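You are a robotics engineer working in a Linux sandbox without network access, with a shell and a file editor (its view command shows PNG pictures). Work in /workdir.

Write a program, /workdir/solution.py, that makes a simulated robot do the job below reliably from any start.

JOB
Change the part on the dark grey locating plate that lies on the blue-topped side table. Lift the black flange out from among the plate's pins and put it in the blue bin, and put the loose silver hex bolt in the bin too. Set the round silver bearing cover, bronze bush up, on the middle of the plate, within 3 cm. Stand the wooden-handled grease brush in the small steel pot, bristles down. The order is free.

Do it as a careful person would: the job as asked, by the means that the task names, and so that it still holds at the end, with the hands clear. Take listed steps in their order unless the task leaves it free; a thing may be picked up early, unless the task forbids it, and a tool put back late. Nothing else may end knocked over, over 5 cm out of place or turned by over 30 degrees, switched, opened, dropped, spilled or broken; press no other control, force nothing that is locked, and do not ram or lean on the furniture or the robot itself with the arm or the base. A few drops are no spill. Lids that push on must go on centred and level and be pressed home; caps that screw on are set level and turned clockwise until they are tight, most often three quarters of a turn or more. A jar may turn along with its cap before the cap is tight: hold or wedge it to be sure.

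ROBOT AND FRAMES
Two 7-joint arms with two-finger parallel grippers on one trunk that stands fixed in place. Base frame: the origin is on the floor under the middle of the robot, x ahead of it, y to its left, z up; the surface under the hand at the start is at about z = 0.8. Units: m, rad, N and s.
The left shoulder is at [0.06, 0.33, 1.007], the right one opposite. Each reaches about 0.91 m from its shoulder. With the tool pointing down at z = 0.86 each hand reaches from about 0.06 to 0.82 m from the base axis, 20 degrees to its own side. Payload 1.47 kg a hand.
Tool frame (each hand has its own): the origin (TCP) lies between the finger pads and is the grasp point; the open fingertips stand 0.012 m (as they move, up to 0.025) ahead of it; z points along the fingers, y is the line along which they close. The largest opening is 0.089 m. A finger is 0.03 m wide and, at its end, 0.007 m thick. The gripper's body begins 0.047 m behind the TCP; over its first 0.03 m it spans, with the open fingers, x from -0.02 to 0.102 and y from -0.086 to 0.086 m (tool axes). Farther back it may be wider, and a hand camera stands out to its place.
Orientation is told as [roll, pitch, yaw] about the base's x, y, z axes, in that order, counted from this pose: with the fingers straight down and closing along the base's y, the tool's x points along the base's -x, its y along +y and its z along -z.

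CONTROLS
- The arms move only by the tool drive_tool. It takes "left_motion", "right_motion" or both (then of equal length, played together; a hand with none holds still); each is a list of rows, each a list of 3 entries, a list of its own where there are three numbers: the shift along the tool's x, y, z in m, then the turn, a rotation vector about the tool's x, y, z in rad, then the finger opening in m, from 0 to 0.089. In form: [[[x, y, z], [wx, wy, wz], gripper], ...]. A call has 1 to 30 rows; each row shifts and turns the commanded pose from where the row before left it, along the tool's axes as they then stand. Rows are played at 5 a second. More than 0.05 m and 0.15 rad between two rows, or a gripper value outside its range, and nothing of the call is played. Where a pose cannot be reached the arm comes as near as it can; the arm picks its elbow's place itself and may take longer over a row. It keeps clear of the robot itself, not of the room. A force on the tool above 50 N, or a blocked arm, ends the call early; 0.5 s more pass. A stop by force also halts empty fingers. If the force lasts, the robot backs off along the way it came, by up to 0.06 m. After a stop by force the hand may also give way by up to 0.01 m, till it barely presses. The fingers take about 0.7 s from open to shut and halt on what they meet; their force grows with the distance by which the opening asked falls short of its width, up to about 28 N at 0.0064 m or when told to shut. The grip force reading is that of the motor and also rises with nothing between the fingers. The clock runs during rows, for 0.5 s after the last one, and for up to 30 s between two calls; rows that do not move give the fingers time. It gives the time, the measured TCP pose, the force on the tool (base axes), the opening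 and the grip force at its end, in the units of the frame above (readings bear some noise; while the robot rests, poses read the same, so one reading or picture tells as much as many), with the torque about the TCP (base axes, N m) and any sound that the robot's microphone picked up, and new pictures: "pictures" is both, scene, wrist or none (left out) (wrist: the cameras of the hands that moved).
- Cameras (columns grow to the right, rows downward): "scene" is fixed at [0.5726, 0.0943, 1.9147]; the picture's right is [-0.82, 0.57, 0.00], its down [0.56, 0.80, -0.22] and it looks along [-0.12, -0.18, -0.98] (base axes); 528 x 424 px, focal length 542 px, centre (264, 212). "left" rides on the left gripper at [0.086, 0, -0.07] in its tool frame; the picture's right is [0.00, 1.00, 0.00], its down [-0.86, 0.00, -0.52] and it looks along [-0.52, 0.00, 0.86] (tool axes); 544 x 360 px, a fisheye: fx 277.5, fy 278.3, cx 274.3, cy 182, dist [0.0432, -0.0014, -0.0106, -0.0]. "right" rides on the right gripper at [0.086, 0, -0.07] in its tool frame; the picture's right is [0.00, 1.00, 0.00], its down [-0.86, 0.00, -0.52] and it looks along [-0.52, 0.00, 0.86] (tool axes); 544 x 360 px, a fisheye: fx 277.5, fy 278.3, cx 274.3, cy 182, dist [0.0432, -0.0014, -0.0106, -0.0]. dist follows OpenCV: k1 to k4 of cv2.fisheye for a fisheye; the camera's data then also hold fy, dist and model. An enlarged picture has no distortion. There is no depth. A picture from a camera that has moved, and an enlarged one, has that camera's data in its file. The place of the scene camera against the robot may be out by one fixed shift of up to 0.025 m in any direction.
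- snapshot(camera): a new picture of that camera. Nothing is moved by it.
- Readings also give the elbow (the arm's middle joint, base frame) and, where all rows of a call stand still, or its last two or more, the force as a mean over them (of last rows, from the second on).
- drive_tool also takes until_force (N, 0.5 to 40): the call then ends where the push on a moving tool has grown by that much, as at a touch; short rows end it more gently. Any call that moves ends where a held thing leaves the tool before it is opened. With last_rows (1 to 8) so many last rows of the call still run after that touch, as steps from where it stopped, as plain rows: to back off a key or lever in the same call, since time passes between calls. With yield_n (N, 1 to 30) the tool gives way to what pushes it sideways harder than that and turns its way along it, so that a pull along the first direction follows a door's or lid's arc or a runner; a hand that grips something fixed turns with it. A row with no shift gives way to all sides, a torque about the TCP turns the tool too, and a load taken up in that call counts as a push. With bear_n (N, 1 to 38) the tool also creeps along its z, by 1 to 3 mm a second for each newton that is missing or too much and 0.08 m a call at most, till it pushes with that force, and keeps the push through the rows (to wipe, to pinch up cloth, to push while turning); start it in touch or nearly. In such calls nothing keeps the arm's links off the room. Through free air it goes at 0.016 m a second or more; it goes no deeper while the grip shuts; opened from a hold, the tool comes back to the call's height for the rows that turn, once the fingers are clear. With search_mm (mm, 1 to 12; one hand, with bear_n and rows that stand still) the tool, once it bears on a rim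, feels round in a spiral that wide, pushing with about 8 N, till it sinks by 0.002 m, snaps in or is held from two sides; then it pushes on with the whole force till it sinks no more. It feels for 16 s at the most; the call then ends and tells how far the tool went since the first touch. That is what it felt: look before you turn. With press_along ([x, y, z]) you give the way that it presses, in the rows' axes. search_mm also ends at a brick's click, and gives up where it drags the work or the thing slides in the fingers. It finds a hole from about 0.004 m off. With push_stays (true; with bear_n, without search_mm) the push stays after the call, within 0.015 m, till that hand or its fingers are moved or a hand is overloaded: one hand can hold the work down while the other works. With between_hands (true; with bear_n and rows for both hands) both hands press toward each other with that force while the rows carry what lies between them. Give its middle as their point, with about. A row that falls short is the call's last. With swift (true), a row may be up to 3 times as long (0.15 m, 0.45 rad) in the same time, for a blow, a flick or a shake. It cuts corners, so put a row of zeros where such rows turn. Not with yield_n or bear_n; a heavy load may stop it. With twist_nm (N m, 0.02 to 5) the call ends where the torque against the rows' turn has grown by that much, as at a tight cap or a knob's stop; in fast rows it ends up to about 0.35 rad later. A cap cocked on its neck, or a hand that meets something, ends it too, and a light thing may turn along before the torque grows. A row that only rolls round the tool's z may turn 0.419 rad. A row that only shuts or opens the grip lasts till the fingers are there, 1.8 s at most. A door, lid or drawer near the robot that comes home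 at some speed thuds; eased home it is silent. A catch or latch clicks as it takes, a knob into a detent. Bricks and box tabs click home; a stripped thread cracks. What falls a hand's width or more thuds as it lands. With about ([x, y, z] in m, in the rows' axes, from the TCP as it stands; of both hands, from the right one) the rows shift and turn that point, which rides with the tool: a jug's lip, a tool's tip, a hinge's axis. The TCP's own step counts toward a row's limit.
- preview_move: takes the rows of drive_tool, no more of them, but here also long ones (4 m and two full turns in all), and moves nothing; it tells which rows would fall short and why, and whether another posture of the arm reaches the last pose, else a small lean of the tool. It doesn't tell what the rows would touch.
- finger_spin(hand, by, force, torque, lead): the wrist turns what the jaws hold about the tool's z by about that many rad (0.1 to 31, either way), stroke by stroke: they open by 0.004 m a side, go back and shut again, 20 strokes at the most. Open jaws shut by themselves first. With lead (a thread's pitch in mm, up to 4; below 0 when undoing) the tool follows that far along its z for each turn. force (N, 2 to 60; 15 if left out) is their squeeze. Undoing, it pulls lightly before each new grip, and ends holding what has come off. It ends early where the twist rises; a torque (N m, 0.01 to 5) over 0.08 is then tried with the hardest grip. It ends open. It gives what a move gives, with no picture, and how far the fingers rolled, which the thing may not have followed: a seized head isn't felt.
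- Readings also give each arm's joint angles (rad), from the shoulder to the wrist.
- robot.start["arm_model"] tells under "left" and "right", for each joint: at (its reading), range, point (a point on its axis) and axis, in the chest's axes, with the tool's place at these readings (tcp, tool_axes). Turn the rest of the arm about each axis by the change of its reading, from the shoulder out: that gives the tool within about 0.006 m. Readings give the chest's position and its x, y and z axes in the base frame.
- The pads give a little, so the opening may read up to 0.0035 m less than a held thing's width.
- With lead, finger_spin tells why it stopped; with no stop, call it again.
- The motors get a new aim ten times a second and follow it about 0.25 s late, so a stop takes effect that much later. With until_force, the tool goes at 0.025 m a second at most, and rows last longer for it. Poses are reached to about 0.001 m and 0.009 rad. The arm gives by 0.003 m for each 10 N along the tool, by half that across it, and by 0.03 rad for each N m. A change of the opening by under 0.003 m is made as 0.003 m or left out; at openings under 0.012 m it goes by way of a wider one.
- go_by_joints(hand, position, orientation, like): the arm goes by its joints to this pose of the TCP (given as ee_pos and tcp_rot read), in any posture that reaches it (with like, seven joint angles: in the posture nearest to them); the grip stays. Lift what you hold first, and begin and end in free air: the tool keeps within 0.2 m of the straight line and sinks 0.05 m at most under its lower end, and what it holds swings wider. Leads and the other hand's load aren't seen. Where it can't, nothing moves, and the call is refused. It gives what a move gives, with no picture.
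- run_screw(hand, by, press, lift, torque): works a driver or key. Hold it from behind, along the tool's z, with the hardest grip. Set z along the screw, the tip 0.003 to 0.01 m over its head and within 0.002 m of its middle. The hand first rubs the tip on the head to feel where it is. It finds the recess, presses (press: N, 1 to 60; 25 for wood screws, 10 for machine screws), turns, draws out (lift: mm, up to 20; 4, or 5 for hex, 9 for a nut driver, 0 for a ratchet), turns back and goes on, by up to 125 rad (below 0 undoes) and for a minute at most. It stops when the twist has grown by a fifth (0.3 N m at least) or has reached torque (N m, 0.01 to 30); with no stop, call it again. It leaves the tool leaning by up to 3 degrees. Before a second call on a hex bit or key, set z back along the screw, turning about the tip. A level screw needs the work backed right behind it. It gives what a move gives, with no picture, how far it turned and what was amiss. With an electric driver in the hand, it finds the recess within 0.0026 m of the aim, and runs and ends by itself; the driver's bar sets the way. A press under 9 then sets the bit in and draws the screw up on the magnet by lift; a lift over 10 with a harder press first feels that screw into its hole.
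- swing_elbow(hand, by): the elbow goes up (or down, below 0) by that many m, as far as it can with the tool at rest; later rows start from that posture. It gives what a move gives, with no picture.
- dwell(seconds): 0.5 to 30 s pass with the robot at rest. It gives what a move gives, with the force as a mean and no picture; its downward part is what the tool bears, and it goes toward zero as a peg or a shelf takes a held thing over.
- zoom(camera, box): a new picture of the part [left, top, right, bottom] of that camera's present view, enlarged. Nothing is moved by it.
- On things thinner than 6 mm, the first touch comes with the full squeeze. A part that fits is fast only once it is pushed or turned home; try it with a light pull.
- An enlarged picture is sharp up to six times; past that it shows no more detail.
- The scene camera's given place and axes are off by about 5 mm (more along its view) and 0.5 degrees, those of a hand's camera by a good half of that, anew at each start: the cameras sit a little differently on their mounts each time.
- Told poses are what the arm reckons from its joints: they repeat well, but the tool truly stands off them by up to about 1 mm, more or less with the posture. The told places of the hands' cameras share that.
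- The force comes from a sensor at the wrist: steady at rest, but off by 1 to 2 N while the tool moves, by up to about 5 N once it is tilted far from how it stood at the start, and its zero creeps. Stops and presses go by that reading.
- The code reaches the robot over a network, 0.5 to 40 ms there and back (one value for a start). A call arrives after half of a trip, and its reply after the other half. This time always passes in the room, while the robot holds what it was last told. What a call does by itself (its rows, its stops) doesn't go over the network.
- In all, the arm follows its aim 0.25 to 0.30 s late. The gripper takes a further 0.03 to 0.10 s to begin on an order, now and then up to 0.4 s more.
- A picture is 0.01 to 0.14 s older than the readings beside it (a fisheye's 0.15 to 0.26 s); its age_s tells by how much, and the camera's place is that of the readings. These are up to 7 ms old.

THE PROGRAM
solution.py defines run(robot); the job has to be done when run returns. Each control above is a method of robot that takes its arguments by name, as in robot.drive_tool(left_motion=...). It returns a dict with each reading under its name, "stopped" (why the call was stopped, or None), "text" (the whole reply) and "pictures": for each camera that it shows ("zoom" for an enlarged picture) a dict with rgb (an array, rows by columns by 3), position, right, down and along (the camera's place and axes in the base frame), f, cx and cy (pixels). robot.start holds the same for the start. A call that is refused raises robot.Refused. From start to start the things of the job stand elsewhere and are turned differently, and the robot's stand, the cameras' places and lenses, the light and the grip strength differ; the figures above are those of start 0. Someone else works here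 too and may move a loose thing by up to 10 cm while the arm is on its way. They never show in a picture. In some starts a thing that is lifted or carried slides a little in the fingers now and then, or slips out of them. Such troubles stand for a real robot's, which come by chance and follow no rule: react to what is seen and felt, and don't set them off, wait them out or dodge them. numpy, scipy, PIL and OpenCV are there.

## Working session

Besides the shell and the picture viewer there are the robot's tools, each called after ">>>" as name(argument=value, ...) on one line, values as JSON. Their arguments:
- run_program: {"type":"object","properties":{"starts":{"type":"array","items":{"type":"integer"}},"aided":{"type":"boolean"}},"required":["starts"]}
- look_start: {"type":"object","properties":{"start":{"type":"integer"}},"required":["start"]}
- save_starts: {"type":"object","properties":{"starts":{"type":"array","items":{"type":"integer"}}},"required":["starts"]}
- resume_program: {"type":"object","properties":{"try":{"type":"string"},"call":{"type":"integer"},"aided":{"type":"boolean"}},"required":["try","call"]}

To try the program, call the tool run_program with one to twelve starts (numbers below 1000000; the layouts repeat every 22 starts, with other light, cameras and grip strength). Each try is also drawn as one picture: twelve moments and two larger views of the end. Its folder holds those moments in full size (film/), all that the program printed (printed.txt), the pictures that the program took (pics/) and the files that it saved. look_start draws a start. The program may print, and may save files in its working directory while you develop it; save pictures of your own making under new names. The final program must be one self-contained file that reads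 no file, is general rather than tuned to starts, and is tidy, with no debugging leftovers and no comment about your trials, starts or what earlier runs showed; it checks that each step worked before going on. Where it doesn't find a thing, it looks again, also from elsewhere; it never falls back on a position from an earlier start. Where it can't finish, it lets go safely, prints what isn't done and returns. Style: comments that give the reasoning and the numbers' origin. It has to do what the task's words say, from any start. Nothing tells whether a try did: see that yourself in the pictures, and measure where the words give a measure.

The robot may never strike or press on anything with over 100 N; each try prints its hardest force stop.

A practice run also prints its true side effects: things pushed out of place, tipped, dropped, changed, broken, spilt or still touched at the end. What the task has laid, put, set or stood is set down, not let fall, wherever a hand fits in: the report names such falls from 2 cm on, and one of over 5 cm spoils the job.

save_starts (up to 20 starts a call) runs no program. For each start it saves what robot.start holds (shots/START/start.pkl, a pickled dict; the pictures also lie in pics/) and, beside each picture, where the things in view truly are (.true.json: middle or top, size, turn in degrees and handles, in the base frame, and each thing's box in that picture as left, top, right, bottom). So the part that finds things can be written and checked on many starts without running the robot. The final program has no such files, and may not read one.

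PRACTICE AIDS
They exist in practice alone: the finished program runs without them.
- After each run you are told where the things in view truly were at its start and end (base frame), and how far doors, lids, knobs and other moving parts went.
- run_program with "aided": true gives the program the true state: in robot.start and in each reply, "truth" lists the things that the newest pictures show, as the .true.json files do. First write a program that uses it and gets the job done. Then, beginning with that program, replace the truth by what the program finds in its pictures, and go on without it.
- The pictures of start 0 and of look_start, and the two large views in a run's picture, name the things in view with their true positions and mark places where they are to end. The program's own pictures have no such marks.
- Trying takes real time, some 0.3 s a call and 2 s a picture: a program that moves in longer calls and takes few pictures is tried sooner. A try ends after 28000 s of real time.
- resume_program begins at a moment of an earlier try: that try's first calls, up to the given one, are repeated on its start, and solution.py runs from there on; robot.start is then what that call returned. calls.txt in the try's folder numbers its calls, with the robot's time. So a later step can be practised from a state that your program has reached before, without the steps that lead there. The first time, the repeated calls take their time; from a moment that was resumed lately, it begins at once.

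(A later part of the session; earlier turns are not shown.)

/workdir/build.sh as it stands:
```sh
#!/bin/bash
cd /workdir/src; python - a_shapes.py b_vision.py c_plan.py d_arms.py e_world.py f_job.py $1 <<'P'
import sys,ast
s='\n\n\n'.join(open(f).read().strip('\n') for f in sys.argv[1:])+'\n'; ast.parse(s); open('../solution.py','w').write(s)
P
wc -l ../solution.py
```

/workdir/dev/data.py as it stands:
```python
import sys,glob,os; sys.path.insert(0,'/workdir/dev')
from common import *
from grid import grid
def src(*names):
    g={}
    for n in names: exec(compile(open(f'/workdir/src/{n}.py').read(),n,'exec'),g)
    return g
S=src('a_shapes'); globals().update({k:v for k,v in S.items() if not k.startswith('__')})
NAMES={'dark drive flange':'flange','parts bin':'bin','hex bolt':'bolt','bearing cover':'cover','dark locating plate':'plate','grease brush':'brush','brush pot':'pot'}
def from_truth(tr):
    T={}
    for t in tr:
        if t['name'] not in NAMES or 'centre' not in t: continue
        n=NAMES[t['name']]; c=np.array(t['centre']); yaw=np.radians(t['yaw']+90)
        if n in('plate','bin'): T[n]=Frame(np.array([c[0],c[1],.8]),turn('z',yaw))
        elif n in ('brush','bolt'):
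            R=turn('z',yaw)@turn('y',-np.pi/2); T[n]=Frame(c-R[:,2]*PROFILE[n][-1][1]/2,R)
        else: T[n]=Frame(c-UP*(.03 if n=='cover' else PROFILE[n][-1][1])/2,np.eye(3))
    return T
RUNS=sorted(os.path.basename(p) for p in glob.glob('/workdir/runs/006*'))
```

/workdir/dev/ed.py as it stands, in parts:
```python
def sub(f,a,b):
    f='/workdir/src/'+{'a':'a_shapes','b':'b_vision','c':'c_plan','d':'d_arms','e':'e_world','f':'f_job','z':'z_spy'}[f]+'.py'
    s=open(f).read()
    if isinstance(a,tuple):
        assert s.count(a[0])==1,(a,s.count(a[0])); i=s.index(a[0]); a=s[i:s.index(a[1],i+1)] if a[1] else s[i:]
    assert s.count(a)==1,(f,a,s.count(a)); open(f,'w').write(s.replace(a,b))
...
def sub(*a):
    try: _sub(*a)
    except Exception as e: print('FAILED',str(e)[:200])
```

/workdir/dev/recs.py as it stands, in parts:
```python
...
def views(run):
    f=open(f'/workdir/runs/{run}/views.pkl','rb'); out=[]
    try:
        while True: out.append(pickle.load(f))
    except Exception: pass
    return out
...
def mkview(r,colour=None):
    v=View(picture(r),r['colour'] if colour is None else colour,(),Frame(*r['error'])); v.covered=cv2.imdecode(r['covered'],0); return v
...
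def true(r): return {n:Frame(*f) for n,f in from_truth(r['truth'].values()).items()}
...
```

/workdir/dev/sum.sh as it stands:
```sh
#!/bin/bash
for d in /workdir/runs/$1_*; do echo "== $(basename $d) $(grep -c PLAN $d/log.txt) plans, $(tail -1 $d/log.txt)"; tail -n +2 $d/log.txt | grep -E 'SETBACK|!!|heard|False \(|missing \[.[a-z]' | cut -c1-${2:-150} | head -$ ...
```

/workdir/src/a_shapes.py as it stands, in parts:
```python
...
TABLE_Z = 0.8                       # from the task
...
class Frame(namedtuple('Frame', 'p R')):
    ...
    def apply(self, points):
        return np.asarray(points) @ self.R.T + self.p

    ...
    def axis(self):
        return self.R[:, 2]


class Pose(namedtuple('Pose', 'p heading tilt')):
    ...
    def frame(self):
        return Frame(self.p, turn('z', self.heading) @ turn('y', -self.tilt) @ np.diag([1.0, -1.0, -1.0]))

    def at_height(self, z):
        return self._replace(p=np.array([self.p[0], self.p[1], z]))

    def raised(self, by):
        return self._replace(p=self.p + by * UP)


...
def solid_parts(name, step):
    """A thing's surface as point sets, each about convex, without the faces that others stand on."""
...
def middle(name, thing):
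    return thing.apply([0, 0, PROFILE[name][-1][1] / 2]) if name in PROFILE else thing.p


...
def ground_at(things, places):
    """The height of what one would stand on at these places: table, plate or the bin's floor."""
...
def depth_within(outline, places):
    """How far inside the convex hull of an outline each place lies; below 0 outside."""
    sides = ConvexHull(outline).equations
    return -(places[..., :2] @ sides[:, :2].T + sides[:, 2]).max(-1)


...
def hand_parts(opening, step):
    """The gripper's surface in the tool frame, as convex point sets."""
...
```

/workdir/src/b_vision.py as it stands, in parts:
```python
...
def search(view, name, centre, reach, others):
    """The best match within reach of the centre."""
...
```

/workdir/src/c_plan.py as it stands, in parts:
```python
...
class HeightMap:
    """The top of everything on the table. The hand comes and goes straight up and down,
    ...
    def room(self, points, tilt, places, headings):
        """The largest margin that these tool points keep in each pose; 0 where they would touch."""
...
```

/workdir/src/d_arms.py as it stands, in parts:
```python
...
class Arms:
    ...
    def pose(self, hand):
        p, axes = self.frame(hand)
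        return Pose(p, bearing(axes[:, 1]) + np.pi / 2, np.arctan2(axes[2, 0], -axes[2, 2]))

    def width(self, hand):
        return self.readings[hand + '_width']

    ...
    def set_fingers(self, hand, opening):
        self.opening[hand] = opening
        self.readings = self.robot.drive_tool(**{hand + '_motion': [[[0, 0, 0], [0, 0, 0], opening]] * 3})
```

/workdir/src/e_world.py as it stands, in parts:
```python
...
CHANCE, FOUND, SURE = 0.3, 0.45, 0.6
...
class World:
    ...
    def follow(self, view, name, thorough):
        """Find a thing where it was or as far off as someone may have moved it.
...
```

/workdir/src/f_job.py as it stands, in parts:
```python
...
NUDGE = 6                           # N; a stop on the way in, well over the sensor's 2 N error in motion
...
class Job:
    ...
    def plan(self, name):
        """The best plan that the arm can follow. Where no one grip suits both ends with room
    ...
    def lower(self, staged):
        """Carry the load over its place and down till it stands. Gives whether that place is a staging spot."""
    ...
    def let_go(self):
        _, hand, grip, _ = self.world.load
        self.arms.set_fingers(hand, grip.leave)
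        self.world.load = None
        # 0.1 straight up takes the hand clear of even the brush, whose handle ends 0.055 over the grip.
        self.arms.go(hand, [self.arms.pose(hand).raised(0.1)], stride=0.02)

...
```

```bash
cd /workdir; dev/sum.sh 015 150 10 | grep -v 'False ('; echo; grep -n -E "cover" runs/015_start137/log.txt | cut -c1-220 | head -50
```

```text
== 015_start126 7 plans, 209 353.5 END cpu 66
128 217.6 heard thud
128 217.6 SETBACK in transfer stopped in row 7 (right hand): the held thing left the tool; the commanded pose is now the measured one
144 247.1 SETBACK in transfer stopped in row 9 (right hand): the held thing left the tool; the commanded pose is now the measured one
== 015_start129 10 plans, 260 439.7 END cpu 79
 96 168.9 SETBACK in transfer stopped in row 7 (right hand): the held thing left the tool; the commanded pose is now the measured one
151 260.0 SETBACK in transfer stopped in row 6 (right hand): the held thing left the tool; the commanded pose is now the measured one
180 307.0 SETBACK in transfer stopped in row 9 (right hand): the held thing left the tool; the commanded pose is now the measured one
204 345.6 SETBACK in transfer the cover slipped out of the fingers
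222 379.4 SETBACK in transfer stopped in row 6 (left hand): the held thing left the tool; the commanded pose is now the measured one
== 015_start132 7 plans, 199 330.9 END cpu 62
 95 169.7 SETBACK in transfer the fingers closed to 0.017 m instead of 0.010 m
== 015_start135 5 plans, 175 294.9 END cpu 57
== 015_start136 5 plans, 174 292.4 END cpu 53
== 015_start137 22 plans, 340 507.6 END cpu 100
 55 112.6 look left None pla 2 bin 2 fla 1 cov 1 pot 1 bru 4 *bol 10!! [0.007 0.    0.02 ] 0.0101
 59 116.5 look left bin pla 2 bin 2 fla 1 cov 1 pot 1 bru 4 *bol 10!! [0.007 0.    0.02 ] 0.0101
 65 122.9 look left bin pla 2 bin 2 fla 1 cov 1 pot 1 bru 4 *bol 9!! [0.007 0.    0.02 ] 0.0101
 71 126.5 look left bin pla 2 bin 2 fla 1 cov 1 pot 1 bru 4 *bol 9!! [0.007 0.    0.02 ] 0.0101
 89 158.9 SETBACK in transfer stopped in row 7 (right hand): the held thing left the tool; the commanded pose is now the measured one
104 175.5 survey pla 2 bin 2 fla 2 cov 248!! pot 1 bru 4 bol 0 missing [] [('cover', [0.468, 0.055, 0.83], 128)]
107 184.2 look right cover pla 2 bin 2 fla 2 cov 281!! pot 1 bru 1 bol 0
110 187.5 look right cover pla 2 bin 2 fla 2 cov 284!! pot 1 bru 2 bol 0
112 192.6 look right cover pla 2 bin 2 fla 2 cov 350!! pot 1 bru 1 bol 0
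Not done: the cover was not seen in its place (plate).
== 015_start138 4 plans, 148 241.3 END cpu 44
== 015_start139 5 plans, 156 251.4 END cpu 47
== 015_start140 5 plans, 173 286.2 END cpu 57
== 015_start141 5 plans, 176 300.5 END cpu 54
== 015_start142 5 plans, 178 285.7 END cpu 54
== 015_start143 7 plans, 207 352.8 END cpu 68
 48  95.2 look left flange pla 1 bin 72!! fla 1 cov 1 pot 1 bru 1 bol 0
 50  99.0 look left flange pla 1 bin 72!! fla 0 cov 2 pot 1 bru 1 bol 0
 52 102.5 look left flange pla 1 bin 72!! fla 0 cov 2 pot 1 bru 1 bol 0
 54 106.4 SETBACK in transfer stopped in row 7 (left hand): the held thing left the tool; the commanded pose is now the measured one
 70 135.4 SETBACK in transfer stopped in row 6 (right hand): the held thing left the tool; the commanded pose is now the measured one

31: 81 138.8 PLAN cover  right room 20 h10 t20 [ 0.478 -0.27   0.837] -> right room 20 h20 t20 [ 0.732 -0.099  0.851]
32: 83 147.1 look right cover pla 2 bin 2 fla 1 cov 1 pot 1 bru 4 bol 1
33: 85 151.5 look right cover pla 2 bin 2 fla 1 cov 1 pot 1 bru 4 bol 1
34: 87 154.9 look right cover pla 2 bin 2 fla 1 cov 1 pot 1 bru 4 bol 1
41:104 175.5 survey pla 2 bin 2 fla 2 cov 248!! pot 1 bru 4 bol 0 missing [] [('cover', [0.468, 0.055, 0.83], 128)]
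42:105 175.5 PLAN cover  right room 20 h-50 t20 [ 0.342 -0.212  0.865] -> right room 20 h-10 t31 [ 0.771 -0.106  0.887]
43:107 184.2 look right cover pla 2 bin 2 fla 2 cov 281!! pot 1 bru 1 bol 0
44:108 184.2 PLAN cover  right room 14 h-90 t20 [ 0.332 -0.25   0.83 ] -> right room 10 h-10 t31 [ 0.785 -0.108  0.86 ]
45:110 187.5 look right cover pla 2 bin 2 fla 2 cov 284!! pot 1 bru 2 bol 0
46:112 192.6 look right cover pla 2 bin 2 fla 2 cov 350!! pot 1 bru 1 bol 0
47:114 194.8 PLAN cover  right room 20 h100 t28 [ 0.326 -0.215  0.873] -> right room 20 h20 t17 [ 0.703 -0.109  0.891]
48:116 201.1   follow cover False (360, 544, 3)
49:120 201.1   follow cover False (848, 1056, 3)
50:120 201.1 SETBACK in transfer the cover is not where it was
51:126 209.1 survey pla 2 bin 2 fla 2 pot 1 bru 1 bol 0 missing ['cover'] [('cover', [0.468, 0.055, 0.83], 128)]
52:129 218.1 PLAN cover  left room 20 h-50 t35 [ 0.268 -0.206  0.876] -> left room 20 h0 t46 [ 0.754 -0.099  0.889]
53:131 222.0   follow cover False (360, 544, 3)
54:135 222.0 look left cover pla 2 bin 2 fla 2 pot 1 bru 2 bol 0 cov 295!!
55:137 226.0   follow cover False (360, 544, 3)
56:141 226.0   follow cover False (848, 1056, 3)
57:141 226.0 SETBACK in transfer the cover is not where it was
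58:149 237.8 survey pla 2 bin 2 fla 2 cov 295!! pot 1 bru 1 bol 1 missing [] [('cover', [0.468, 0.055, 0.83], 128)]
59:150 237.8 PLAN cover  right room 20 h130 t35 [ 0.268 -0.206  0.876] -> right room 20 h70 t46 [ 0.742 -0.07   0.894]
60:152 248.8   follow cover False (360, 544, 3)
61:156 248.8 look right cover pla 2 bin 2 fla 2 cov 295!! pot 1 bru 1 bol 4
62:158 252.8   follow cover False (360, 544, 3)
63:162 252.8   follow cover False (848, 1056, 3)
64:162 252.8 SETBACK in transfer the cover is not where it was
65:169 262.3 survey pla 2 bin 2 fla 2 cov 295!! pot 1 bru 1 bol 1 missing [] [('cover', [0.468, 0.055, 0.83], 128)]
66:170 262.3 PLAN cover  right room 20 h130 t10 [ 0.268 -0.204  0.874] -> right room 20 h30 t21 [ 0.754 -0.086  0.89 ]
67:172 273.1   follow cover False (360, 544, 3)
68:176 273.1 look right cover pla 2 bin 2 fla 2 cov 295!! pot 1 bru 1 bol 4
69:178 276.9   follow cover False (360, 544, 3)
70:182 276.9   follow cover False (848, 1056, 3)
71:182 276.9 SETBACK in transfer the cover is not where it was
72:189 286.6 survey pla 2 bin 2 fla 2 cov 295!! pot 1 bru 1 bol 4 missing [] [('cover', [0.468, 0.055, 0.83], 128)]
73:190 286.6 PLAN cover  right room 20 h120 t28 [ 0.268 -0.206  0.875] -> right room 20 h-10 t39 [ 0.758 -0.104  0.892]
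74:192 297.3   follow cover False (360, 544, 3)
75:196 297.3 look right cover pla 2 bin 2 fla 2 cov 295!! pot 1 bru 1 bol 5
76:198 301.0 look right cover pla 2 bin 2 fla 2 cov 300!! pot 1 bru 1 bol 6
77:200 303.2 PLAN cover  right room 20 h140 t10 [ 0.273 -0.216  0.874] -> right room 20 h20 t21 [ 0.744 -0.094  0.881]
78:202 305.4   follow cover False (360, 544, 3)
79:206 305.4 look right cover pla 2 bin 2 fla 2 cov 284!! pot 1 bru 1 bol 6
80:207 305.4 PLAN cover  right room 20 h150 t20 [ 0.275 -0.21   0.863] -> right room 20 h50 t31 [ 0.759 -0.066  0.887]
81:209 308.3 look right cover pla 2 bin 2 fla 2 cov 309!! pot 1 bru 1 bol 5
82:210 308.3 PLAN cover  right room 10 h-80 t28 [ 0.265 -0.241  0.851] -> right room 20 h50 t39 [ 0.765 -0.059  0.878]
83:213 317.2 look right cover pla 2 bin 2 fla 2 cov 323!! pot 1 bru 1 bol 5
84:214 317.2 PLAN cover  right room 14 h-100 t20 [ 0.253 -0.245  0.82 ] -> right room 8 h-10 t31 [ 0.784 -0.108  0.851]
85:216 319.7 look right cover pla 2 bin 2 fla 2 cov 327!! pot 1 bru 1 bol 5
86:218 324.9 look right cover pla 2 bin 2 fla 2 cov 381!! pot 1 bru 1 bol 5
```

View /workdir/runs/015_start137/film.png

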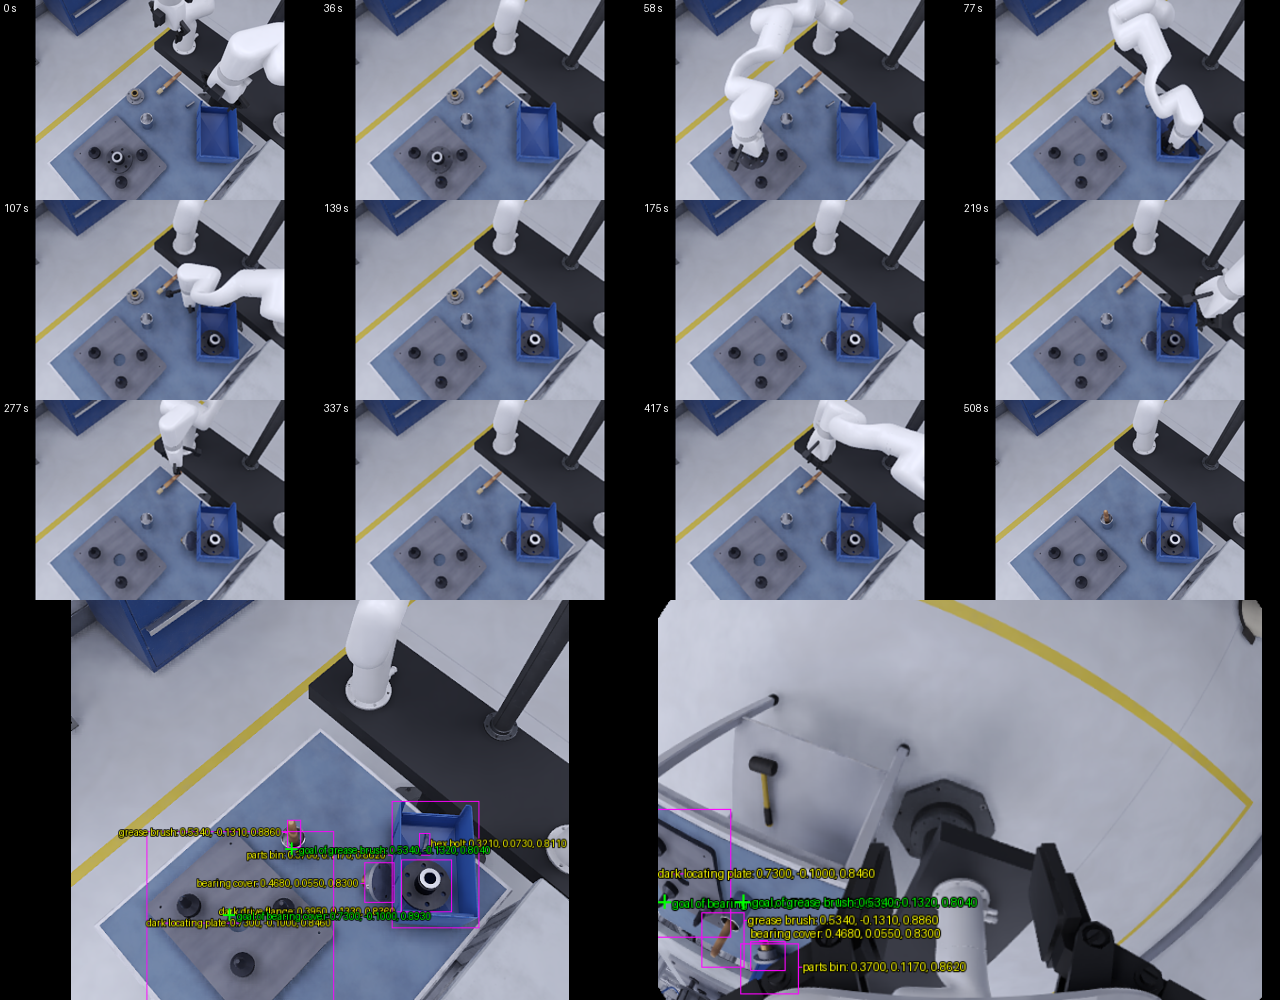

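```bash
cd /workdir && sed -n 31,42p runs/015_start137/log.txt | cut -c1-260; sed -n 85,92p runs/015_start137/calls.txt | cut -c1-1200; cat dev/t_slips.py; cat dev/t_v.py dev/recs.py; cat dev/ed.py
```

```text
 81 138.8 PLAN cover  right room 20 h10 t20 [ 0.478 -0.27   0.837] -> right room 20 h20 t20 [ 0.732 -0.099  0.851]
 83 147.1 look right cover pla 2 bin 2 fla 1 cov 1 pot 1 bru 4 bol 1
 85 151.5 look right cover pla 2 bin 2 fla 1 cov 1 pot 1 bru 4 bol 1
 87 154.9 look right cover pla 2 bin 2 fla 1 cov 1 pot 1 bru 4 bol 1
 89 158.9 stop stopped in row 7 (right hand): the held thing left the tool; the commanded pose is now the [([0.4621, -0.1758, 0.8692], [-0.3, -0.4, -2.6], 0.0302)]
 89 158.9 SETBACK in transfer stopped in row 7 (right hand): the held thing left the tool; the commanded pose is now the measured one
 91 160.1 look right None pla 2 bin 2 fla 1 pot 1 bru 4 bol 1 *cov 2 [-0.012  0.001  0.037] 0.0302
 92 160.1   put True right room 20 h40 t20 [ 0.478 -0.021  0.861]
 96 165.3 look right None pla 2 bin 2 fla 2 pot 1 bru 4 bol 1 *cov 1 [-0.012  0.001  0.038] 0.0302
 97 167.9 stop stopped in row 4 (right hand): the held thing left the tool; the commanded pose is now the [([0.4785, -0.02, 0.965], [0.0, -0.2, 0.5], 0.0)]
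104 175.5 survey pla 2 bin 2 fla 2 cov 248!! pot 1 bru 4 bol 0 missing [] [('cover', [0.468, 0.055, 0.83], 128)]
105 175.5 PLAN cover  right room 20 h-50 t20 [ 0.342 -0.212  0.865] -> right room 20 h-10 t31 [ 0.771 -0.106  0.887]
85 151.6 s snapshot
86 154.9 s drive_tool
87 154.9 s snapshot
88 156.8 s drive_tool
89 158.9 s drive_tool
90 160.1 s drive_tool
91 160.1 s snapshot
92 160.5 s preview_move
from recs import *
import re
rows=[]
for run in sorted(os.listdir('../runs')):
    if not (sys.argv[1]<=run[:3]<=sys.argv[2]) or run[:3]=='010': continue
    L=open(f'../runs/{run}/log.txt').read().split('\n'); R=None; name=None
    for l in L:
        m=re.search(r'PLAN (\w+)',l)
        if m: name=m[1]
        m=re.search(r'stop .*left the tool.*\[\((\[[^]]*\])',l)
        if m:
            R=R or views(run); n=int(l.split()[0]); tcp=np.array(eval(m[1]))
            b=[r for r in R if r['n']<n][-1]; a=[r for r in R if r['n']>n][0]
            h=b['cam'] if b['cam']!='scene' else b['load'][1]
            off=np.array(b['truth'][name]['centre'])-b['readings'][h+'_ee_pos']; c=tcp+off; t=a['truth'][name]
            rows.append((name,run[9:],c.round(2).tolist(),((np.array(t['centre'])-c)[:2]*1000).round().astype(int).tolist(),'dyaw',t['yaw']-b['truth'][name]['yaw'] if name=='brush' else '','tilt',t['tilt'],'depth %.2f'%depth_within(a['table'],c)))
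for r in sorted(rows): print(*r)
print(a['table'].reshape(-1,2).min(0),a['table'].reshape(-1,2).max(0),a['truth']['plate']['centre'])
from recs import *
ims=[]
for a in sys.argv[1:]:
    run,n,name,half=a.split(':'); half=int(half)
    r=min(views(run),key=lambda r:abs(r['n']-int(n))); v=mkview(r); c=np.array(r['truth'][name]['centre'])
    u,w=v.project(c).astype(int); im=np.pad(v.picture['rgb'][...,::-1],((300,300),(300,300),(0,0)))[w+300-half:w+300+half,u+300-half:u+300+half]
    ims.append(cv2.resize(im,(400,400),interpolation=cv2.INTER_CUBIC)); print(r['n'],r['cam'],{k:x for k,x in r['truth'][name].items() if k in('centre','yaw','tilt')})
while len(ims)%3 and len(ims)>3: ims.append(ims[0]*0)
cv2.imwrite('../view/g.png',np.vstack([np.hstack(ims[i:i+3]) for i in range(0,len(ims),3)]))
from data import *
G=src('a_shapes','b_vision','c_plan','d_arms','e_world','f_job'); globals().update({k:v for k,v in G.items() if not k.startswith('__') and k!='run'})
def views(run):
    f=open(f'/workdir/runs/{run}/views.pkl','rb'); out=[]
    try:
        while True: out.append(pickle.load(f))
    except Exception: pass
    return out
def picture(r): return dict(r['pic'],rgb=cv2.imdecode(r['pic']['rgb'],1))
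def mkview(r,colour=None):
    v=View(picture(r),r['colour'] if colour is None else colour,(),Frame(*r['error'])); v.covered=cv2.imdecode(r['covered'],0); return v
def things(r): return {n:Frame(*f) for n,f in r['things'].items()}
def true(r): return {n:Frame(*f) for n,f in from_truth(r['truth'].values()).items()}
def draw(view,found,S=2):
    im=cv2.resize(view.picture['rgb'][...,::-1],None,fx=S,fy=S,interpolation=cv2.INTER_CUBIC)
    for n,f in found.items():
        m=marks_of(n,f.inverse().apply(view.camera.p))
        for uv,k,w in zip(view.project(f.apply(m.points))*S-.5,m.kinds,m.weights):
            if k==4: cv2.circle(im,tuple(np.round(np.clip(uv,-1e4,1e4)*16).astype(int)),10,(0,255,0),-1,cv2.LINE_AA,4)
    return im
def sub(f,a,b):
    f='/workdir/src/'+{'a':'a_shapes','b':'b_vision','c':'c_plan','d':'d_arms','e':'e_world','f':'f_job','z':'z_spy'}[f]+'.py'
    s=open(f).read()
    if isinstance(a,tuple):
        assert s.count(a[0])==1,(a,s.count(a[0])); i=s.index(a[0]); a=s[i:s.index(a[1],i+1)] if a[1] else s[i:]
    assert s.count(a)==1,(f,a,s.count(a)); open(f,'w').write(s.replace(a,b))
_sub=sub
def sub(*a):
    try: _sub(*a)
    except Exception as e: print('FAILED',str(e)[:200])
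```

```bash
cd /workdir/dev && python t_slips.py 9 15 2>&1 | cut -c1-200
```

```text
Traceback (most recent call last):
  File "/workdir/dev/t_slips.py", line 18, in <module>
    print(a['table'].reshape(-1,2).min(0),a['table'].reshape(-1,2).max(0),a['truth']['plate']['centre'])
          ^
NameError: name 'a' is not defined
```

```bash
cd /workdir/dev && python t_slips.py 015 015 2>&1 | cut -c1-200; cat > t_fp.py <<'P'
from recs import *
R=views('015_start137')
for r in R:
    if 100<r['n']<200:
        v=mkview(r); T={n:f for n,f in true(r).items() if n in('plate','bin','flange')}
        c=true(r)['brush']; m=search(v,'cover',middle('brush',c),.1,T)
        if m.frame is None: continue
        print(r['n'],r['cam'],'fit %.2f seen %.2f tilt %.0f'%(m.fit,m.seen,np.degrees(np.arccos(m.frame.axis[2]))),m.frame.p.round(3))
P
python t_fp.py; cat t_lean.py
```

```text
bolt 129 [0.4, 0.04, 0.87] [-5, -11] dyaw  tilt 95 depth 0.08
brush 129 [0.38, -0.09, 0.83] [-14, -37] dyaw -10.0 tilt 92 depth 0.06
cover 126 [0.67, -0.09, 0.96] [5, -11] dyaw  tilt 0 depth 0.16
cover 126 [0.72, -0.1, 0.96] [-47, 5] dyaw  tilt 0 depth 0.16
cover 129 [0.54, -0.13, 0.84] [-4, 0] dyaw  tilt 0 depth 0.13
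cover 129 [0.54, -0.1, 0.96] [58, -69] dyaw  tilt 0 depth 0.16
cover 129 [0.78, -0.05, 0.87] [1, -1] dyaw  tilt 0 depth 0.21
cover 137 [0.46, -0.18, 0.85] [0, -1] dyaw  tilt 0 depth 0.13
cover 137 [0.48, -0.02, 0.92] [-11, 74] dyaw  tilt 128 depth 0.23
flange 143 [0.52, -0.08, 0.94] [6, -2] dyaw  tilt 0 depth 0.17
flange 143 [0.52, -0.08, 0.95] [-9, -2] dyaw  tilt 0 depth 0.18
[ 0.324      -0.25600001] [0.99599999 0.31600001] [0.78, -0.05, 0.846]
104 scene fit 0.55 seen 0.90 tilt 71 [ 0.341 -0.143  0.84 ]
107 right fit 0.36 seen 0.92 tilt 33 [ 0.382 -0.237  0.823]
110 right fit 0.52 seen 0.89 tilt 70 [ 0.317 -0.269  0.839]
112 right fit 0.57 seen 0.87 tilt 59 [ 0.324 -0.277  0.836]
116 right fit 0.43 seen 0.89 tilt 51 [ 0.337 -0.165  0.833]
120 scene fit 0.56 seen 0.90 tilt 72 [ 0.341 -0.143  0.84 ]
126 scene fit 0.45 seen 0.90 tilt 43 [ 0.337 -0.16   0.829]
128 left fit 0.42 seen 0.90 tilt 19 [ 0.268 -0.158  0.813]
131 left fit 0.27 seen 1.00 tilt 0 [ 0.33  -0.207  0.8  ]
135 scene fit 0.47 seen 0.90 tilt 47 [ 0.334 -0.159  0.83 ]
137 left fit 0.28 seen 0.96 tilt 0 [ 0.329 -0.204  0.8  ]
141 scene fit 0.46 seen 0.90 tilt 43 [ 0.339 -0.16   0.828]
149 scene fit 0.57 seen 0.90 tilt 72 [ 0.337 -0.138  0.84 ]
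152 right fit 0.25 seen 0.92 tilt 0 [ 0.323 -0.207  0.8  ]
156 scene fit 0.44 seen 0.90 tilt 36 [ 0.298 -0.162  0.824]
158 right fit 0.31 seen 0.65 tilt 0 [ 0.326 -0.197  0.8  ]
162 scene fit 0.44 seen 0.90 tilt 43 [ 0.336 -0.16   0.828]
169 scene fit 0.46 seen 0.91 tilt 44 [ 0.331 -0.16   0.829]
172 right fit 0.22 seen 1.00 tilt 0 [ 0.278 -0.193  0.8  ]
176 scene fit 0.45 seen 0.90 tilt 39 [ 0.299 -0.161  0.826]
178 right fit 0.44 seen 0.89 tilt 43 [ 0.271 -0.161  0.829]
182 scene fit 0.54 seen 0.91 tilt 71 [ 0.341 -0.142  0.84 ]
189 scene fit 0.55 seen 0.90 tilt 72 [ 0.338 -0.142  0.84 ]
192 right fit 0.26 seen 0.90 tilt 0 [ 0.324 -0.205  0.8  ]
196 scene fit 0.47 seen 0.91 tilt 43 [ 0.333 -0.159  0.829]
198 right fit 0.23 seen 1.00 tilt 0 [ 0.256 -0.193  0.8  ]
from recs import *
rows=[]
for d in sorted(glob.glob('/workdir/runs/009*'))[5:-1]:
    for r in views(d.split('/')[-1])[2:45]:
        if r['load']: continue
        T=true(r); v=mkview(r)
        for n in('flange','cover'):
            if n not in r['things']: continue
            O={k:f for k,f in things(r).items() if k!=n}
            m=refine_resting(v,n,resting(n,r['truth'][n]['centre'],0,O),O); m=refine_resting(v,n,m.frame,O,.002)
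            if m.seen<.5: continue
            t=np.degrees(np.arccos(min(1,m.frame.axis[2]))); rows.append(t)
            if t>1 or r['truth'][n]['tilt']>3 and r['n']<100: print(d[-2:],r['n'],r['cam'],n,'fit %.2f seen %.2f tilt %.0f/%.0f dir %.0f'%(m.fit,m.seen,t,r['truth'][n]['tilt'],np.degrees(bearing(m.frame.axis))),((middle(n,m.frame)-r['truth'][n]['centre'])*1000).round())
print(len(rows))
```

```bash
cd /workdir/dev && python - <<'P'
from ed import sub
sub('a',"from collections import namedtuple\n","from collections import namedtuple\nfrom contextlib import suppress\n")
sub('b',"""    if leaning.fit < match.fit + 0.06:
""","""    if leaning.fit < max(SURE, match.fit + 0.06):       # with more freedom, stray edges fit better too
""")
sub('f',"""        # The pads give by up to 3.5 mm, and a thing that sits askew reads a little wider.
        if not -0.008 < self.arms.width(hand) - grip.width < 0.005:
""","""        if not self.closed_on(hand, grip):
""")
sub('f',"""    def holding(self):
""","""    def closed_on(self, hand, grip):
        \"\"\"The pads give by up to 3.5 mm, and a thing that sits askew reads a little wider.\"\"\"
        return -0.008 < self.arms.width(hand) - grip.width < 0.005

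    def holding(self):
""")
sub('f',("    def empty_hand(self):","    # -- the whole"),'''    def room_below(self):
        """Whether hand and load can go straight down to the ground."""
        name, hand, grip, in_hand = self.world.load
        here, others = self.arms.pose(hand), self.world.others(name)
        load = in_hand.apply(np.vstack(solid_parts(name, 0.003)))
        held = here.frame.apply(load)
        down = here.raised((ground_at(others, held) - held[:, 2]).max())
        return (HeightMap(others).room_at(np.vstack(hand_parts(grip.leave, 0.004) + [load]), down) > 0
                and depth_within(self.world.table, held).min() > 0)

    def empty_hand(self):
        """Set down what a setback has left in the hand: on a free spot, or else straight below. What the
        fingers have caught by another part, like the cover by its bush, is carried no farther than need be."""
        if not self.world.load:
            return
        _, hand, grip, _ = self.world.load
        self.arms.set_fingers(hand, 0.0)    # a stop may have halted them part way
        if self.holding() and (self.closed_on(hand, grip) or not self.room_below()):
            with suppress(Setback, self.robot.Refused):
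                self.lower(True)
                self.let_go()
        if self.holding():
            self.arms.follow(hand, [self.arms.pose(hand).at_height(TABLE_Z)], stride=0.004, until_force=NUDGE)
            self.let_go()
        self.world.load = None

''')
sub('f',"""            room = HeightMap(self.world.others(name)).room(
                np.vstack(hand_parts(plan.grip.enter, 0.004)), aim.tilt, aim.p[None], np.array([aim.heading]))[0]
""","""            room = HeightMap(self.world.others(name)).room_at(np.vstack(hand_parts(plan.grip.enter, 0.004)), aim)
""")
sub('c',"""        return room


def strain""","""        return room

    def room_at(self, points, pose):
        return self.room(points, pose.tilt, pose.p[None], np.array([pose.heading]))[0]


def strain""")
P
cd .. && for d in runs/0{09,11,12,13,14,15}_*; do n=$(grep -c -E "left the tool|slipped" $d/printed.txt); [ $n -gt 0 ] && echo -n "$(basename $d):$n "; done; echo; ./build.sh z_spy.py
```

```text
009_start22:1 009_start32:1 009_start42:5 011_start42:2 011_start47:2 011_start58:1 012_start70:3 012_start77:2 012_start79:1 013_start110:2 013_start111:2 013_start112:1 013_start118:1 013_start120:1 013_start121:5 014_start122:1 014_start126:1 014_start127:2 014_start128:2 014_start129:4 014_start131:1 015_start126:2 015_start129:5 015_start137:1 015_start143:2 
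1605 ../solution.py
```

>>> run_program(starts=[137,42,47,70,77,110,111,121,127,128,131,120], aided=true)

```text
start 137: the program ran to its end; ended at 322 s after 183 calls; force stops 0; side effects: none; picture: runs/016_start137/film.png
truly, at the start (base frame, m): dark drive flange middle [0.73, -0.1, 0.846], turned -90.0 degrees; parts bin middle [0.37, 0.117, 0.862], turned -49.0 degrees; hex bolt middle [0.326, -0.057, 0.807], turned -90.0 degrees; bearing cover middle [0.478, -0.271, 0.815], turned 113.0 degrees; dark locating plate middle [0.73, -0.1, 0.846], turned -90.0 degrees; grease brush middle [0.31, -0.205, 0.811], turned -90.0 degrees; brush pot top [0.534, -0.132, 0.804], turned -141.0 degrees; bronze bush of cover one middle [0.478, -0.271, 0.834], slid to 0.0 (shut 0.0, open 0.014); brush pot middle [0.534, -0.132, 0.84], turned -141.0 degrees
truly, at the end (base frame, m): dark drive flange middle [0.385, 0.132, 0.836], turned 5.0 degrees; parts bin middle [0.37, 0.117, 0.862], turned -49.0 degrees; hex bolt middle [0.318, 0.071, 0.811], turned 142.0 degrees; bearing cover middle [0.731, -0.099, 0.829], turned 115.0 degrees; dark locating plate middle [0.73, -0.1, 0.846], turned -90.0 degrees; grease brush middle [0.536, -0.133, 0.886], turned -36.0 degrees; brush pot top [0.534, -0.132, 0.804], turned -141.0 degrees
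truly, parts that move: bronze bush of cover one slides from 0 (shut) to 14 (open) mm: 0 at the start, 0 to 0 on the way, 0 at the end
Setback: the fingers closed to 0.017 m instead of 0.010 m
Setback: stopped in row 6 (right hand): the held thing left the tool

start 42: the program ran to its end; ended at 388 s after 231 calls; force stops 0; side effects: none; picture: runs/016_start42/film.png
truly, at the start (base frame, m): dark drive flange middle [0.78, -0.05, 0.846], turned -90.0 degrees; parts bin middle [0.459, 0.104, 0.862], turned -90.0 degrees; hex bolt middle [0.376, -0.007, 0.807], turned -90.0 degrees; bearing cover middle [0.53, -0.207, 0.815], turned -12.0 degrees; dark locating plate middle [0.78, -0.05, 0.846], turned -90.0 degrees; grease brush middle [0.36, -0.155, 0.811], turned -90.0 degrees; brush pot top [0.535, -0.048, 0.804], turned 85.0 degrees; bronze bush of cover one middle [0.53, -0.207, 0.834], slid to 0.0 (shut 0.0, open 0.014); brush pot middle [0.535, -0.048, 0.84], turned 85.0 degrees
truly, at the end (base frame, m): dark drive flange middle [0.497, 0.1, 0.836], turned -155.0 degrees; parts bin middle [0.459, 0.104, 0.862], turned -90.0 degrees; hex bolt middle [0.391, 0.104, 0.811], turned -102.0 degrees; bearing cover middle [0.781, -0.05, 0.829], turned 14.0 degrees; dark locating plate middle [0.78, -0.05, 0.846], turned -90.0 degrees; grease brush middle [0.536, -0.048, 0.886], turned 130.0 degrees; brush pot top [0.535, -0.048, 0.804], turned 85.0 degrees
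truly, parts that move: bronze bush of cover one slides from 0 (shut) to 14 (open) mm: 0 at the start, 0 to 0 on the way, 0 at the end
Setback: stopped in row 6 (right hand): the held thing left the tool
Setback: stopped in row 8 (right hand): the held thing left the tool
Setback: stopped in row 11 (right hand): the held thing left the tool

start 47: the program ran to its end; ended at 332 s after 192 calls; force stops 0; side effects: none; picture: runs/016_start47/film.png
truly, at the start (base frame, m): dark drive flange middle [0.78, -0.05, 0.846], turned -90.0 degrees; parts bin middle [0.45, 0.208, 0.862], turned 153.0 degrees; hex bolt middle [0.376, -0.007, 0.807], turned -90.0 degrees; bearing cover middle [0.585, -0.181, 0.815], turned -57.0 degrees; dark locating plate middle [0.78, -0.05, 0.846], turned -90.0 degrees; grease brush middle [0.36, -0.155, 0.811], turned -90.0 degrees; brush pot top [0.541, -0.055, 0.804], turned 85.0 degrees
truly, at the end (base frame, m): dark drive flange middle [0.438, 0.19, 0.836], turned 95.0 degrees; parts bin middle [0.45, 0.208, 0.862], turned 153.0 degrees; hex bolt middle [0.483, 0.271, 0.811], turned -21.0 degrees; bearing cover middle [0.782, -0.05, 0.829], turned -51.0 degrees; dark locating plate middle [0.78, -0.05, 0.846], turned -90.0 degrees; grease brush middle [0.542, -0.055, 0.886], turned -30.0 degrees; brush pot top [0.541, -0.055, 0.804], turned 85.0 degrees
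truly, parts that move: bronze bush of cover one slides from 0 (shut) to 14 (open) mm: 0 at the start, 0 to 0 on the way, 0 at the end
Setback: stopped in row 8 (right hand): the held thing left the tool

start 70: the program ran to its end; ended at 371 s after 222 calls; force stops 0; side effects: none; picture: runs/016_start70/film.png
truly, at the start (base frame, m): dark drive flange middle [0.78, -0.05, 0.846], turned -90.0 degrees; parts bin middle [0.535, 0.235, 0.862], turned 107.0 degrees; hex bolt middle [0.376, -0.007, 0.807], turned -90.0 degrees; bearing cover middle [0.579, -0.149, 0.815], turned -46.0 degrees; dark locating plate middle [0.78, -0.05, 0.846], turned -90.0 degrees; grease brush middle [0.36, -0.155, 0.811], turned -90.0 degrees; brush pot top [0.577, -0.005, 0.804], turned -145.0 degrees; bronze bush of cover one middle [0.579, -0.149, 0.834], slid to 0.0 (shut 0.0, open 0.014)
truly, at the end (base frame, m): dark drive flange middle [0.506, 0.227, 0.836], turned -114.0 degrees; parts bin middle [0.535, 0.235, 0.862], turned 107.0 degrees; hex bolt middle [0.604, 0.254, 0.811], turned -92.0 degrees; bearing cover middle [0.781, -0.05, 0.829], turned -41.0 degrees; dark locating plate middle [0.78, -0.05, 0.846], turned -90.0 degrees; grease brush middle [0.577, -0.007, 0.886], turned 139.0 degrees; brush pot top [0.577, -0.005, 0.804], turned -145.0 degrees
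truly, parts that move: bronze bush of cover one slides from 0 (shut) to 14 (open) mm: 0 at the start, 0 to 0 on the way, 0 at the end
Setback: stopped in row 6 (right hand): the held thing left the tool
Setback: stopped in row 11 (right hand): the held thing left the tool

start 77: the program ran to its end; ended at 396 s after 244 calls; force stops 0; side effects: none; picture: runs/016_start77/film.png
truly, at the start (base frame, m): dark drive flange middle [0.78, -0.05, 0.846], turned -90.0 degrees; parts bin middle [0.5, 0.167, 0.862], turned -138.0 degrees; hex bolt middle [0.376, -0.007, 0.807], turned -90.0 degrees; bearing cover middle [0.403, -0.234, 0.815], turned 103.0 degrees; dark locating plate middle [0.78, -0.05, 0.846], turned -90.0 degrees; grease brush middle [0.36, -0.155, 0.811], turned -90.0 degrees; brush pot top [0.606, -0.195, 0.804], turned 30.0 degrees; bronze bush of cover one middle [0.403, -0.234, 0.834], slid to 0.0 (shut 0.0, open 0.014); brush pot middle [0.606, -0.195, 0.84], turned 30.0 degrees
truly, at the end (base frame, m): dark drive flange middle [0.523, 0.144, 0.836], turned -15.0 degrees; parts bin middle [0.5, 0.167, 0.862], turned -138.0 degrees; hex bolt middle [0.456, 0.217, 0.811], turned -112.0 degrees; bearing cover middle [0.781, -0.051, 0.829], turned 55.0 degrees; dark locating plate middle [0.78, -0.05, 0.846], turned -90.0 degrees; grease brush middle [0.606, -0.192, 0.886], turned -14.0 degrees; brush pot top [0.606, -0.195, 0.804], turned 30.0 degrees
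truly, parts that move: bronze bush of cover one slides from 0 (shut) to 14 (open) mm: 0 at the start, 0 to 0 on the way, 0 at the end
Setback: the bolt could not be set down
Setback: stopped in row 7 (right hand): the held thing left the tool

start 110: the program ran to its end; ended at 314 s after 187 calls; force stops 0; side effects: none; picture: runs/016_start110/film.png
truly, at the start (base frame, m): dark drive flange middle [0.73, -0.05, 0.846], turned -90.0 degrees; parts bin middle [0.401, 0.117, 0.862], turned -94.0 degrees; hex bolt middle [0.326, -0.007, 0.807], turned -90.0 degrees; bearing cover middle [0.494, -0.15, 0.815], turned 99.0 degrees; dark locating plate middle [0.73, -0.05, 0.846], turned -90.0 degrees; grease brush middle [0.31, -0.155, 0.811], turned -90.0 degrees; brush pot top [0.289, -0.085, 0.804], turned 129.0 degrees; brush pot middle [0.289, -0.085, 0.84], turned 129.0 degrees; bronze bush of cover one middle [0.494, -0.15, 0.834], slid to 0.0 (shut 0.0, open 0.014)
truly, at the end (base frame, m): dark drive flange middle [0.436, 0.12, 0.836], turned -68.0 degrees; parts bin middle [0.401, 0.117, 0.862], turned -94.0 degrees; hex bolt middle [0.339, 0.121, 0.811], turned 52.0 degrees; bearing cover middle [0.73, -0.052, 0.829], turned 77.0 degrees; dark locating plate middle [0.73, -0.05, 0.846], turned -90.0 degrees; grease brush middle [0.288, -0.086, 0.886], turned -79.0 degrees; brush pot top [0.289, -0.085, 0.804], turned 129.0 degrees
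truly, parts that move: bronze bush of cover one slides from 0 (shut) to 14 (open) mm: 0 at the start, 0 to 0 on the way, 0 at the end
Setback: stopped in row 5 (left hand): the held thing left the tool
Setback: stopped in row 11 (left hand): the held thing left the tool

start 111: the program ran to its end; ended at 290 s after 176 calls; force stops 0; side effects: none; picture: runs/016_start111/film.png
truly, at the start (base frame, m): dark drive flange middle [0.78, -0.05, 0.846], turned -90.0 degrees; parts bin middle [0.511, 0.217, 0.862], turned -14.0 degrees; hex bolt middle [0.376, -0.007, 0.807], turned -90.0 degrees; bearing cover middle [0.542, -0.203, 0.815], turned 16.0 degrees; dark locating plate middle [0.78, -0.05, 0.846], turned -90.0 degrees; grease brush middle [0.36, -0.155, 0.811], turned -90.0 degrees; brush pot top [0.591, 0.014, 0.804], turned 152.0 degrees; bronze bush of cover one middle [0.542, -0.203, 0.834], slid to 0.0 (shut 0.0, open 0.014); brush pot middle [0.591, 0.014, 0.84], turned 152.0 degrees
truly, at the end (base frame, m): dark drive flange middle [0.521, 0.253, 0.836], turned -36.0 degrees; parts bin middle [0.511, 0.217, 0.862], turned -14.0 degrees; hex bolt middle [0.497, 0.157, 0.811], turned -162.0 degrees; bearing cover middle [0.781, -0.05, 0.829], turned 59.0 degrees; dark locating plate middle [0.78, -0.05, 0.846], turned -90.0 degrees; grease brush middle [0.592, 0.013, 0.886], turned 128.0 degrees; brush pot top [0.591, 0.014, 0.804], turned 152.0 degrees
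truly, parts that move: bronze bush of cover one slides from 0 (shut) to 14 (open) mm: 0 at the start, 0 to 0 on the way, 0 at the end

start 121: the program ran to its end; ended at 472 s after 264 calls; force stops 0; side effects: none; picture: runs/016_start121/film.png
truly, at the start (base frame, m): dark drive flange middle [0.78, -0.05, 0.846], turned -90.0 degrees; parts bin middle [0.5, 0.167, 0.862], turned -138.0 degrees; hex bolt middle [0.376, -0.007, 0.807], turned -90.0 degrees; bearing cover middle [0.403, -0.234, 0.815], turned 103.0 degrees; dark locating plate middle [0.78, -0.05, 0.846], turned -90.0 degrees; grease brush middle [0.36, -0.155, 0.811], turned -90.0 degrees; brush pot top [0.606, -0.195, 0.804], turned 30.0 degrees; bronze bush of cover one middle [0.403, -0.234, 0.834], slid to 0.0 (shut 0.0, open 0.014); brush pot middle [0.606, -0.195, 0.84], turned 30.0 degrees
truly, at the end (base frame, m): dark drive flange middle [0.476, 0.187, 0.836], turned -5.0 degrees; parts bin middle [0.499, 0.167, 0.862], turned -138.0 degrees; hex bolt middle [0.542, 0.119, 0.811], turned -148.0 degrees; bearing cover middle [0.78, -0.051, 0.829], turned 147.0 degrees; dark locating plate middle [0.78, -0.05, 0.846], turned -90.0 degrees; grease brush middle [0.608, -0.195, 0.886], turned -12.0 degrees; brush pot top [0.606, -0.195, 0.804], turned 30.0 degrees
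truly, parts that move: bronze bush of cover one slides from 0 (shut) to 14 (open) mm: 0 at the start, 0 to 0 on the way, 0 at the end
Setback: stopped in row 7 (left hand): the held thing left the tool
Setback: stopped in row 8 (left hand): the held thing left the tool
Setback: stopped in row 6 (right hand): the held thing left the tool
Setback: stopped in row 17 (right hand): the held thing left the tool
Setback: the cover is not where it was
Setback: the brush could not be set down

start 127: the program ran to its end; ended at 318 s after 195 calls; force stops 0; side effects: none; picture: runs/016_start127/film.png
truly, at the start (base frame, m): dark drive flange middle [0.78, -0.1, 0.846], turned -90.0 degrees; parts bin middle [0.558, 0.205, 0.862], turned 101.0 degrees; hex bolt middle [0.376, -0.057, 0.807], turned -90.0 degrees; bearing cover middle [0.503, -0.201, 0.815], turned 89.0 degrees; dark locating plate middle [0.78, -0.1, 0.846], turned -90.0 degrees; grease brush middle [0.36, -0.205, 0.811], turned -90.0 degrees; brush pot top [0.466, -0.004, 0.804], turned 41.0 degrees; brush pot middle [0.466, -0.004, 0.84], turned 41.0 degrees; bronze bush of cover one middle [0.503, -0.201, 0.834], slid to 0.0 (shut 0.0, open 0.014)
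truly, at the end (base frame, m): dark drive flange middle [0.535, 0.208, 0.836], turned 45.0 degrees; parts bin middle [0.558, 0.205, 0.862], turned 101.0 degrees; hex bolt middle [0.635, 0.22, 0.811], turned -84.0 degrees; bearing cover middle [0.781, -0.101, 0.829], turned 84.0 degrees; dark locating plate middle [0.78, -0.1, 0.846], turned -90.0 degrees; grease brush middle [0.465, -0.003, 0.886], turned 37.0 degrees; brush pot top [0.466, -0.004, 0.804], turned 41.0 degrees
truly, parts that move: bronze bush of cover one slides from 0 (shut) to 14 (open) mm: 0 at the start, 0 to 0 on the way, 0 at the end
Setback: stopped in row 10 (left hand): the held thing left the tool

start 128: the program ran to its end; ended at 371 s after 221 calls; force stops 0; side effects: none; picture: runs/016_start128/film.png
truly, at the start (base frame, m): dark drive flange middle [0.78, 0.0, 0.846], turned -90.0 degrees; parts bin middle [0.424, 0.247, 0.862], turned -96.0 degrees; hex bolt middle [0.376, 0.043, 0.807], turned -90.0 degrees; bearing cover middle [0.544, -0.153, 0.815], turned 47.0 degrees; dark locating plate middle [0.78, 0.0, 0.846], turned -90.0 degrees; grease brush middle [0.36, -0.105, 0.811], turned -90.0 degrees; brush pot top [0.565, -0.022, 0.804], turned 120.0 degrees; bronze bush of cover one middle [0.544, -0.153, 0.834], slid to 0.0 (shut 0.0, open 0.014); brush pot middle [0.565, -0.022, 0.84], turned 120.0 degrees
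truly, at the end (base frame, m): dark drive flange middle [0.462, 0.243, 0.836], turned -26.0 degrees; parts bin middle [0.424, 0.247, 0.862], turned -96.0 degrees; hex bolt middle [0.369, 0.253, 0.811], turned -72.0 degrees; bearing cover middle [0.78, 0.001, 0.829], turned 75.0 degrees; dark locating plate middle [0.78, 0.0, 0.846], turned -90.0 degrees; grease brush middle [0.566, -0.023, 0.886], turned 82.0 degrees; brush pot top [0.565, -0.022, 0.804], turned 120.0 degrees
truly, parts that move: bronze bush of cover one slides from 0 (shut) to 14 (open) mm: 0 at the start, 0 to 0 on the way, 0 at the end
Setback: stopped in row 5 (left hand): the held thing left the tool
Setback: stopped in row 7 (left hand): the held thing left the tool

start 131: the program ran to its end; ended at 386 s after 229 calls; force stops 0; side effects: none; picture: runs/016_start131/film.png
truly, at the start (base frame, m): dark drive flange middle [0.73, -0.1, 0.846], turned -90.0 degrees; parts bin middle [0.573, 0.22, 0.862], turned -87.0 degrees; hex bolt middle [0.326, -0.057, 0.807], turned -90.0 degrees; bearing cover middle [0.516, -0.211, 0.815], turned 63.0 degrees; dark locating plate middle [0.73, -0.1, 0.846], turned -90.0 degrees; grease brush middle [0.31, -0.205, 0.811], turned -90.0 degrees; brush pot top [0.549, -0.052, 0.804], turned -73.0 degrees; brush pot middle [0.549, -0.052, 0.84], turned -73.0 degrees; bronze bush of cover one middle [0.516, -0.211, 0.834], slid to 0.0 (shut 0.0, open 0.014)
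truly, at the end (base frame, m): dark drive flange middle [0.605, 0.219, 0.836], turned -74.0 degrees; parts bin middle [0.573, 0.22, 0.862], turned -87.0 degrees; hex bolt middle [0.507, 0.219, 0.811], turned -62.0 degrees; bearing cover middle [0.731, -0.1, 0.829], turned 86.0 degrees; dark locating plate middle [0.73, -0.1, 0.846], turned -90.0 degrees; grease brush middle [0.552, -0.053, 0.886], turned -40.0 degrees; brush pot top [0.549, -0.052, 0.804], turned -73.0 degrees
truly, parts that move: bronze bush of cover one slides from 0 (shut) to 14 (open) mm: 0 at the start, 0 to 0 on the way, 0 at the end
Setback: stopped in row 11 (left hand): the held thing left the tool
Setback: stopped in row 12 (right hand): the held thing left the tool
Setback: stopped in row 9 (right hand): the held thing left the tool

start 120: the program ran to its end; ended at 335 s after 193 calls; force stops 0; side effects: flange was dropped, not set down; dark drive flange was let fall 12 cm into its place; picture: runs/016_start120/film.png
truly, at the start (base frame, m): dark drive flange middle [0.78, -0.05, 0.846], turned -90.0 degrees; parts bin middle [0.504, 0.163, 0.862], turned 161.0 degrees; hex bolt middle [0.376, -0.007, 0.807], turned -90.0 degrees; bearing cover middle [0.589, -0.158, 0.815], turned 110.0 degrees; dark locating plate middle [0.78, -0.05, 0.846], turned -90.0 degrees; grease brush middle [0.36, -0.155, 0.811], turned -90.0 degrees; brush pot top [0.665, 0.155, 0.804], turned -88.0 degrees; bronze bush of cover one middle [0.589, -0.158, 0.834], slid to 0.0 (shut 0.0, open 0.014); brush pot middle [0.665, 0.155, 0.84], turned -88.0 degrees
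truly, at the end (base frame, m): dark drive flange middle [0.424, -0.005, 0.835], turned 35.0 degrees; parts bin middle [0.509, 0.174, 0.862], turned 161.0 degrees; bearing cover middle [0.782, -0.049, 0.829], turned 140.0 degrees; dark locating plate middle [0.78, -0.05, 0.846], turned -90.0 degrees; grease brush middle [0.666, 0.154, 0.886], turned 165.0 degrees; brush pot top [0.665, 0.155, 0.804], turned -89.0 degrees
truly, parts that move: bronze bush of cover one slides from 0 (shut) to 14 (open) mm: 0 at the start, 0 to 0 on the way, 0 at the end
Setback: stopped in row 6 (right hand): the held thing left the tool
Setback: no grip on the bolt is in reach and has room
Setback: no grip on the bolt is in reach and has room
Setback: no grip on the bolt is in reach and has room
Setback: no grip on the bolt is in reach and has room
Setback: no grip on the bolt is in reach and has room
Setback: no grip on the bolt is in reach and has room
Setback: no grip on the bolt is in reach and has room
Setback: no grip on the bolt is in reach and has room
Not done: the flange was not seen in its place (bin).
Not done: the bolt was not seen in its place (bin).
```

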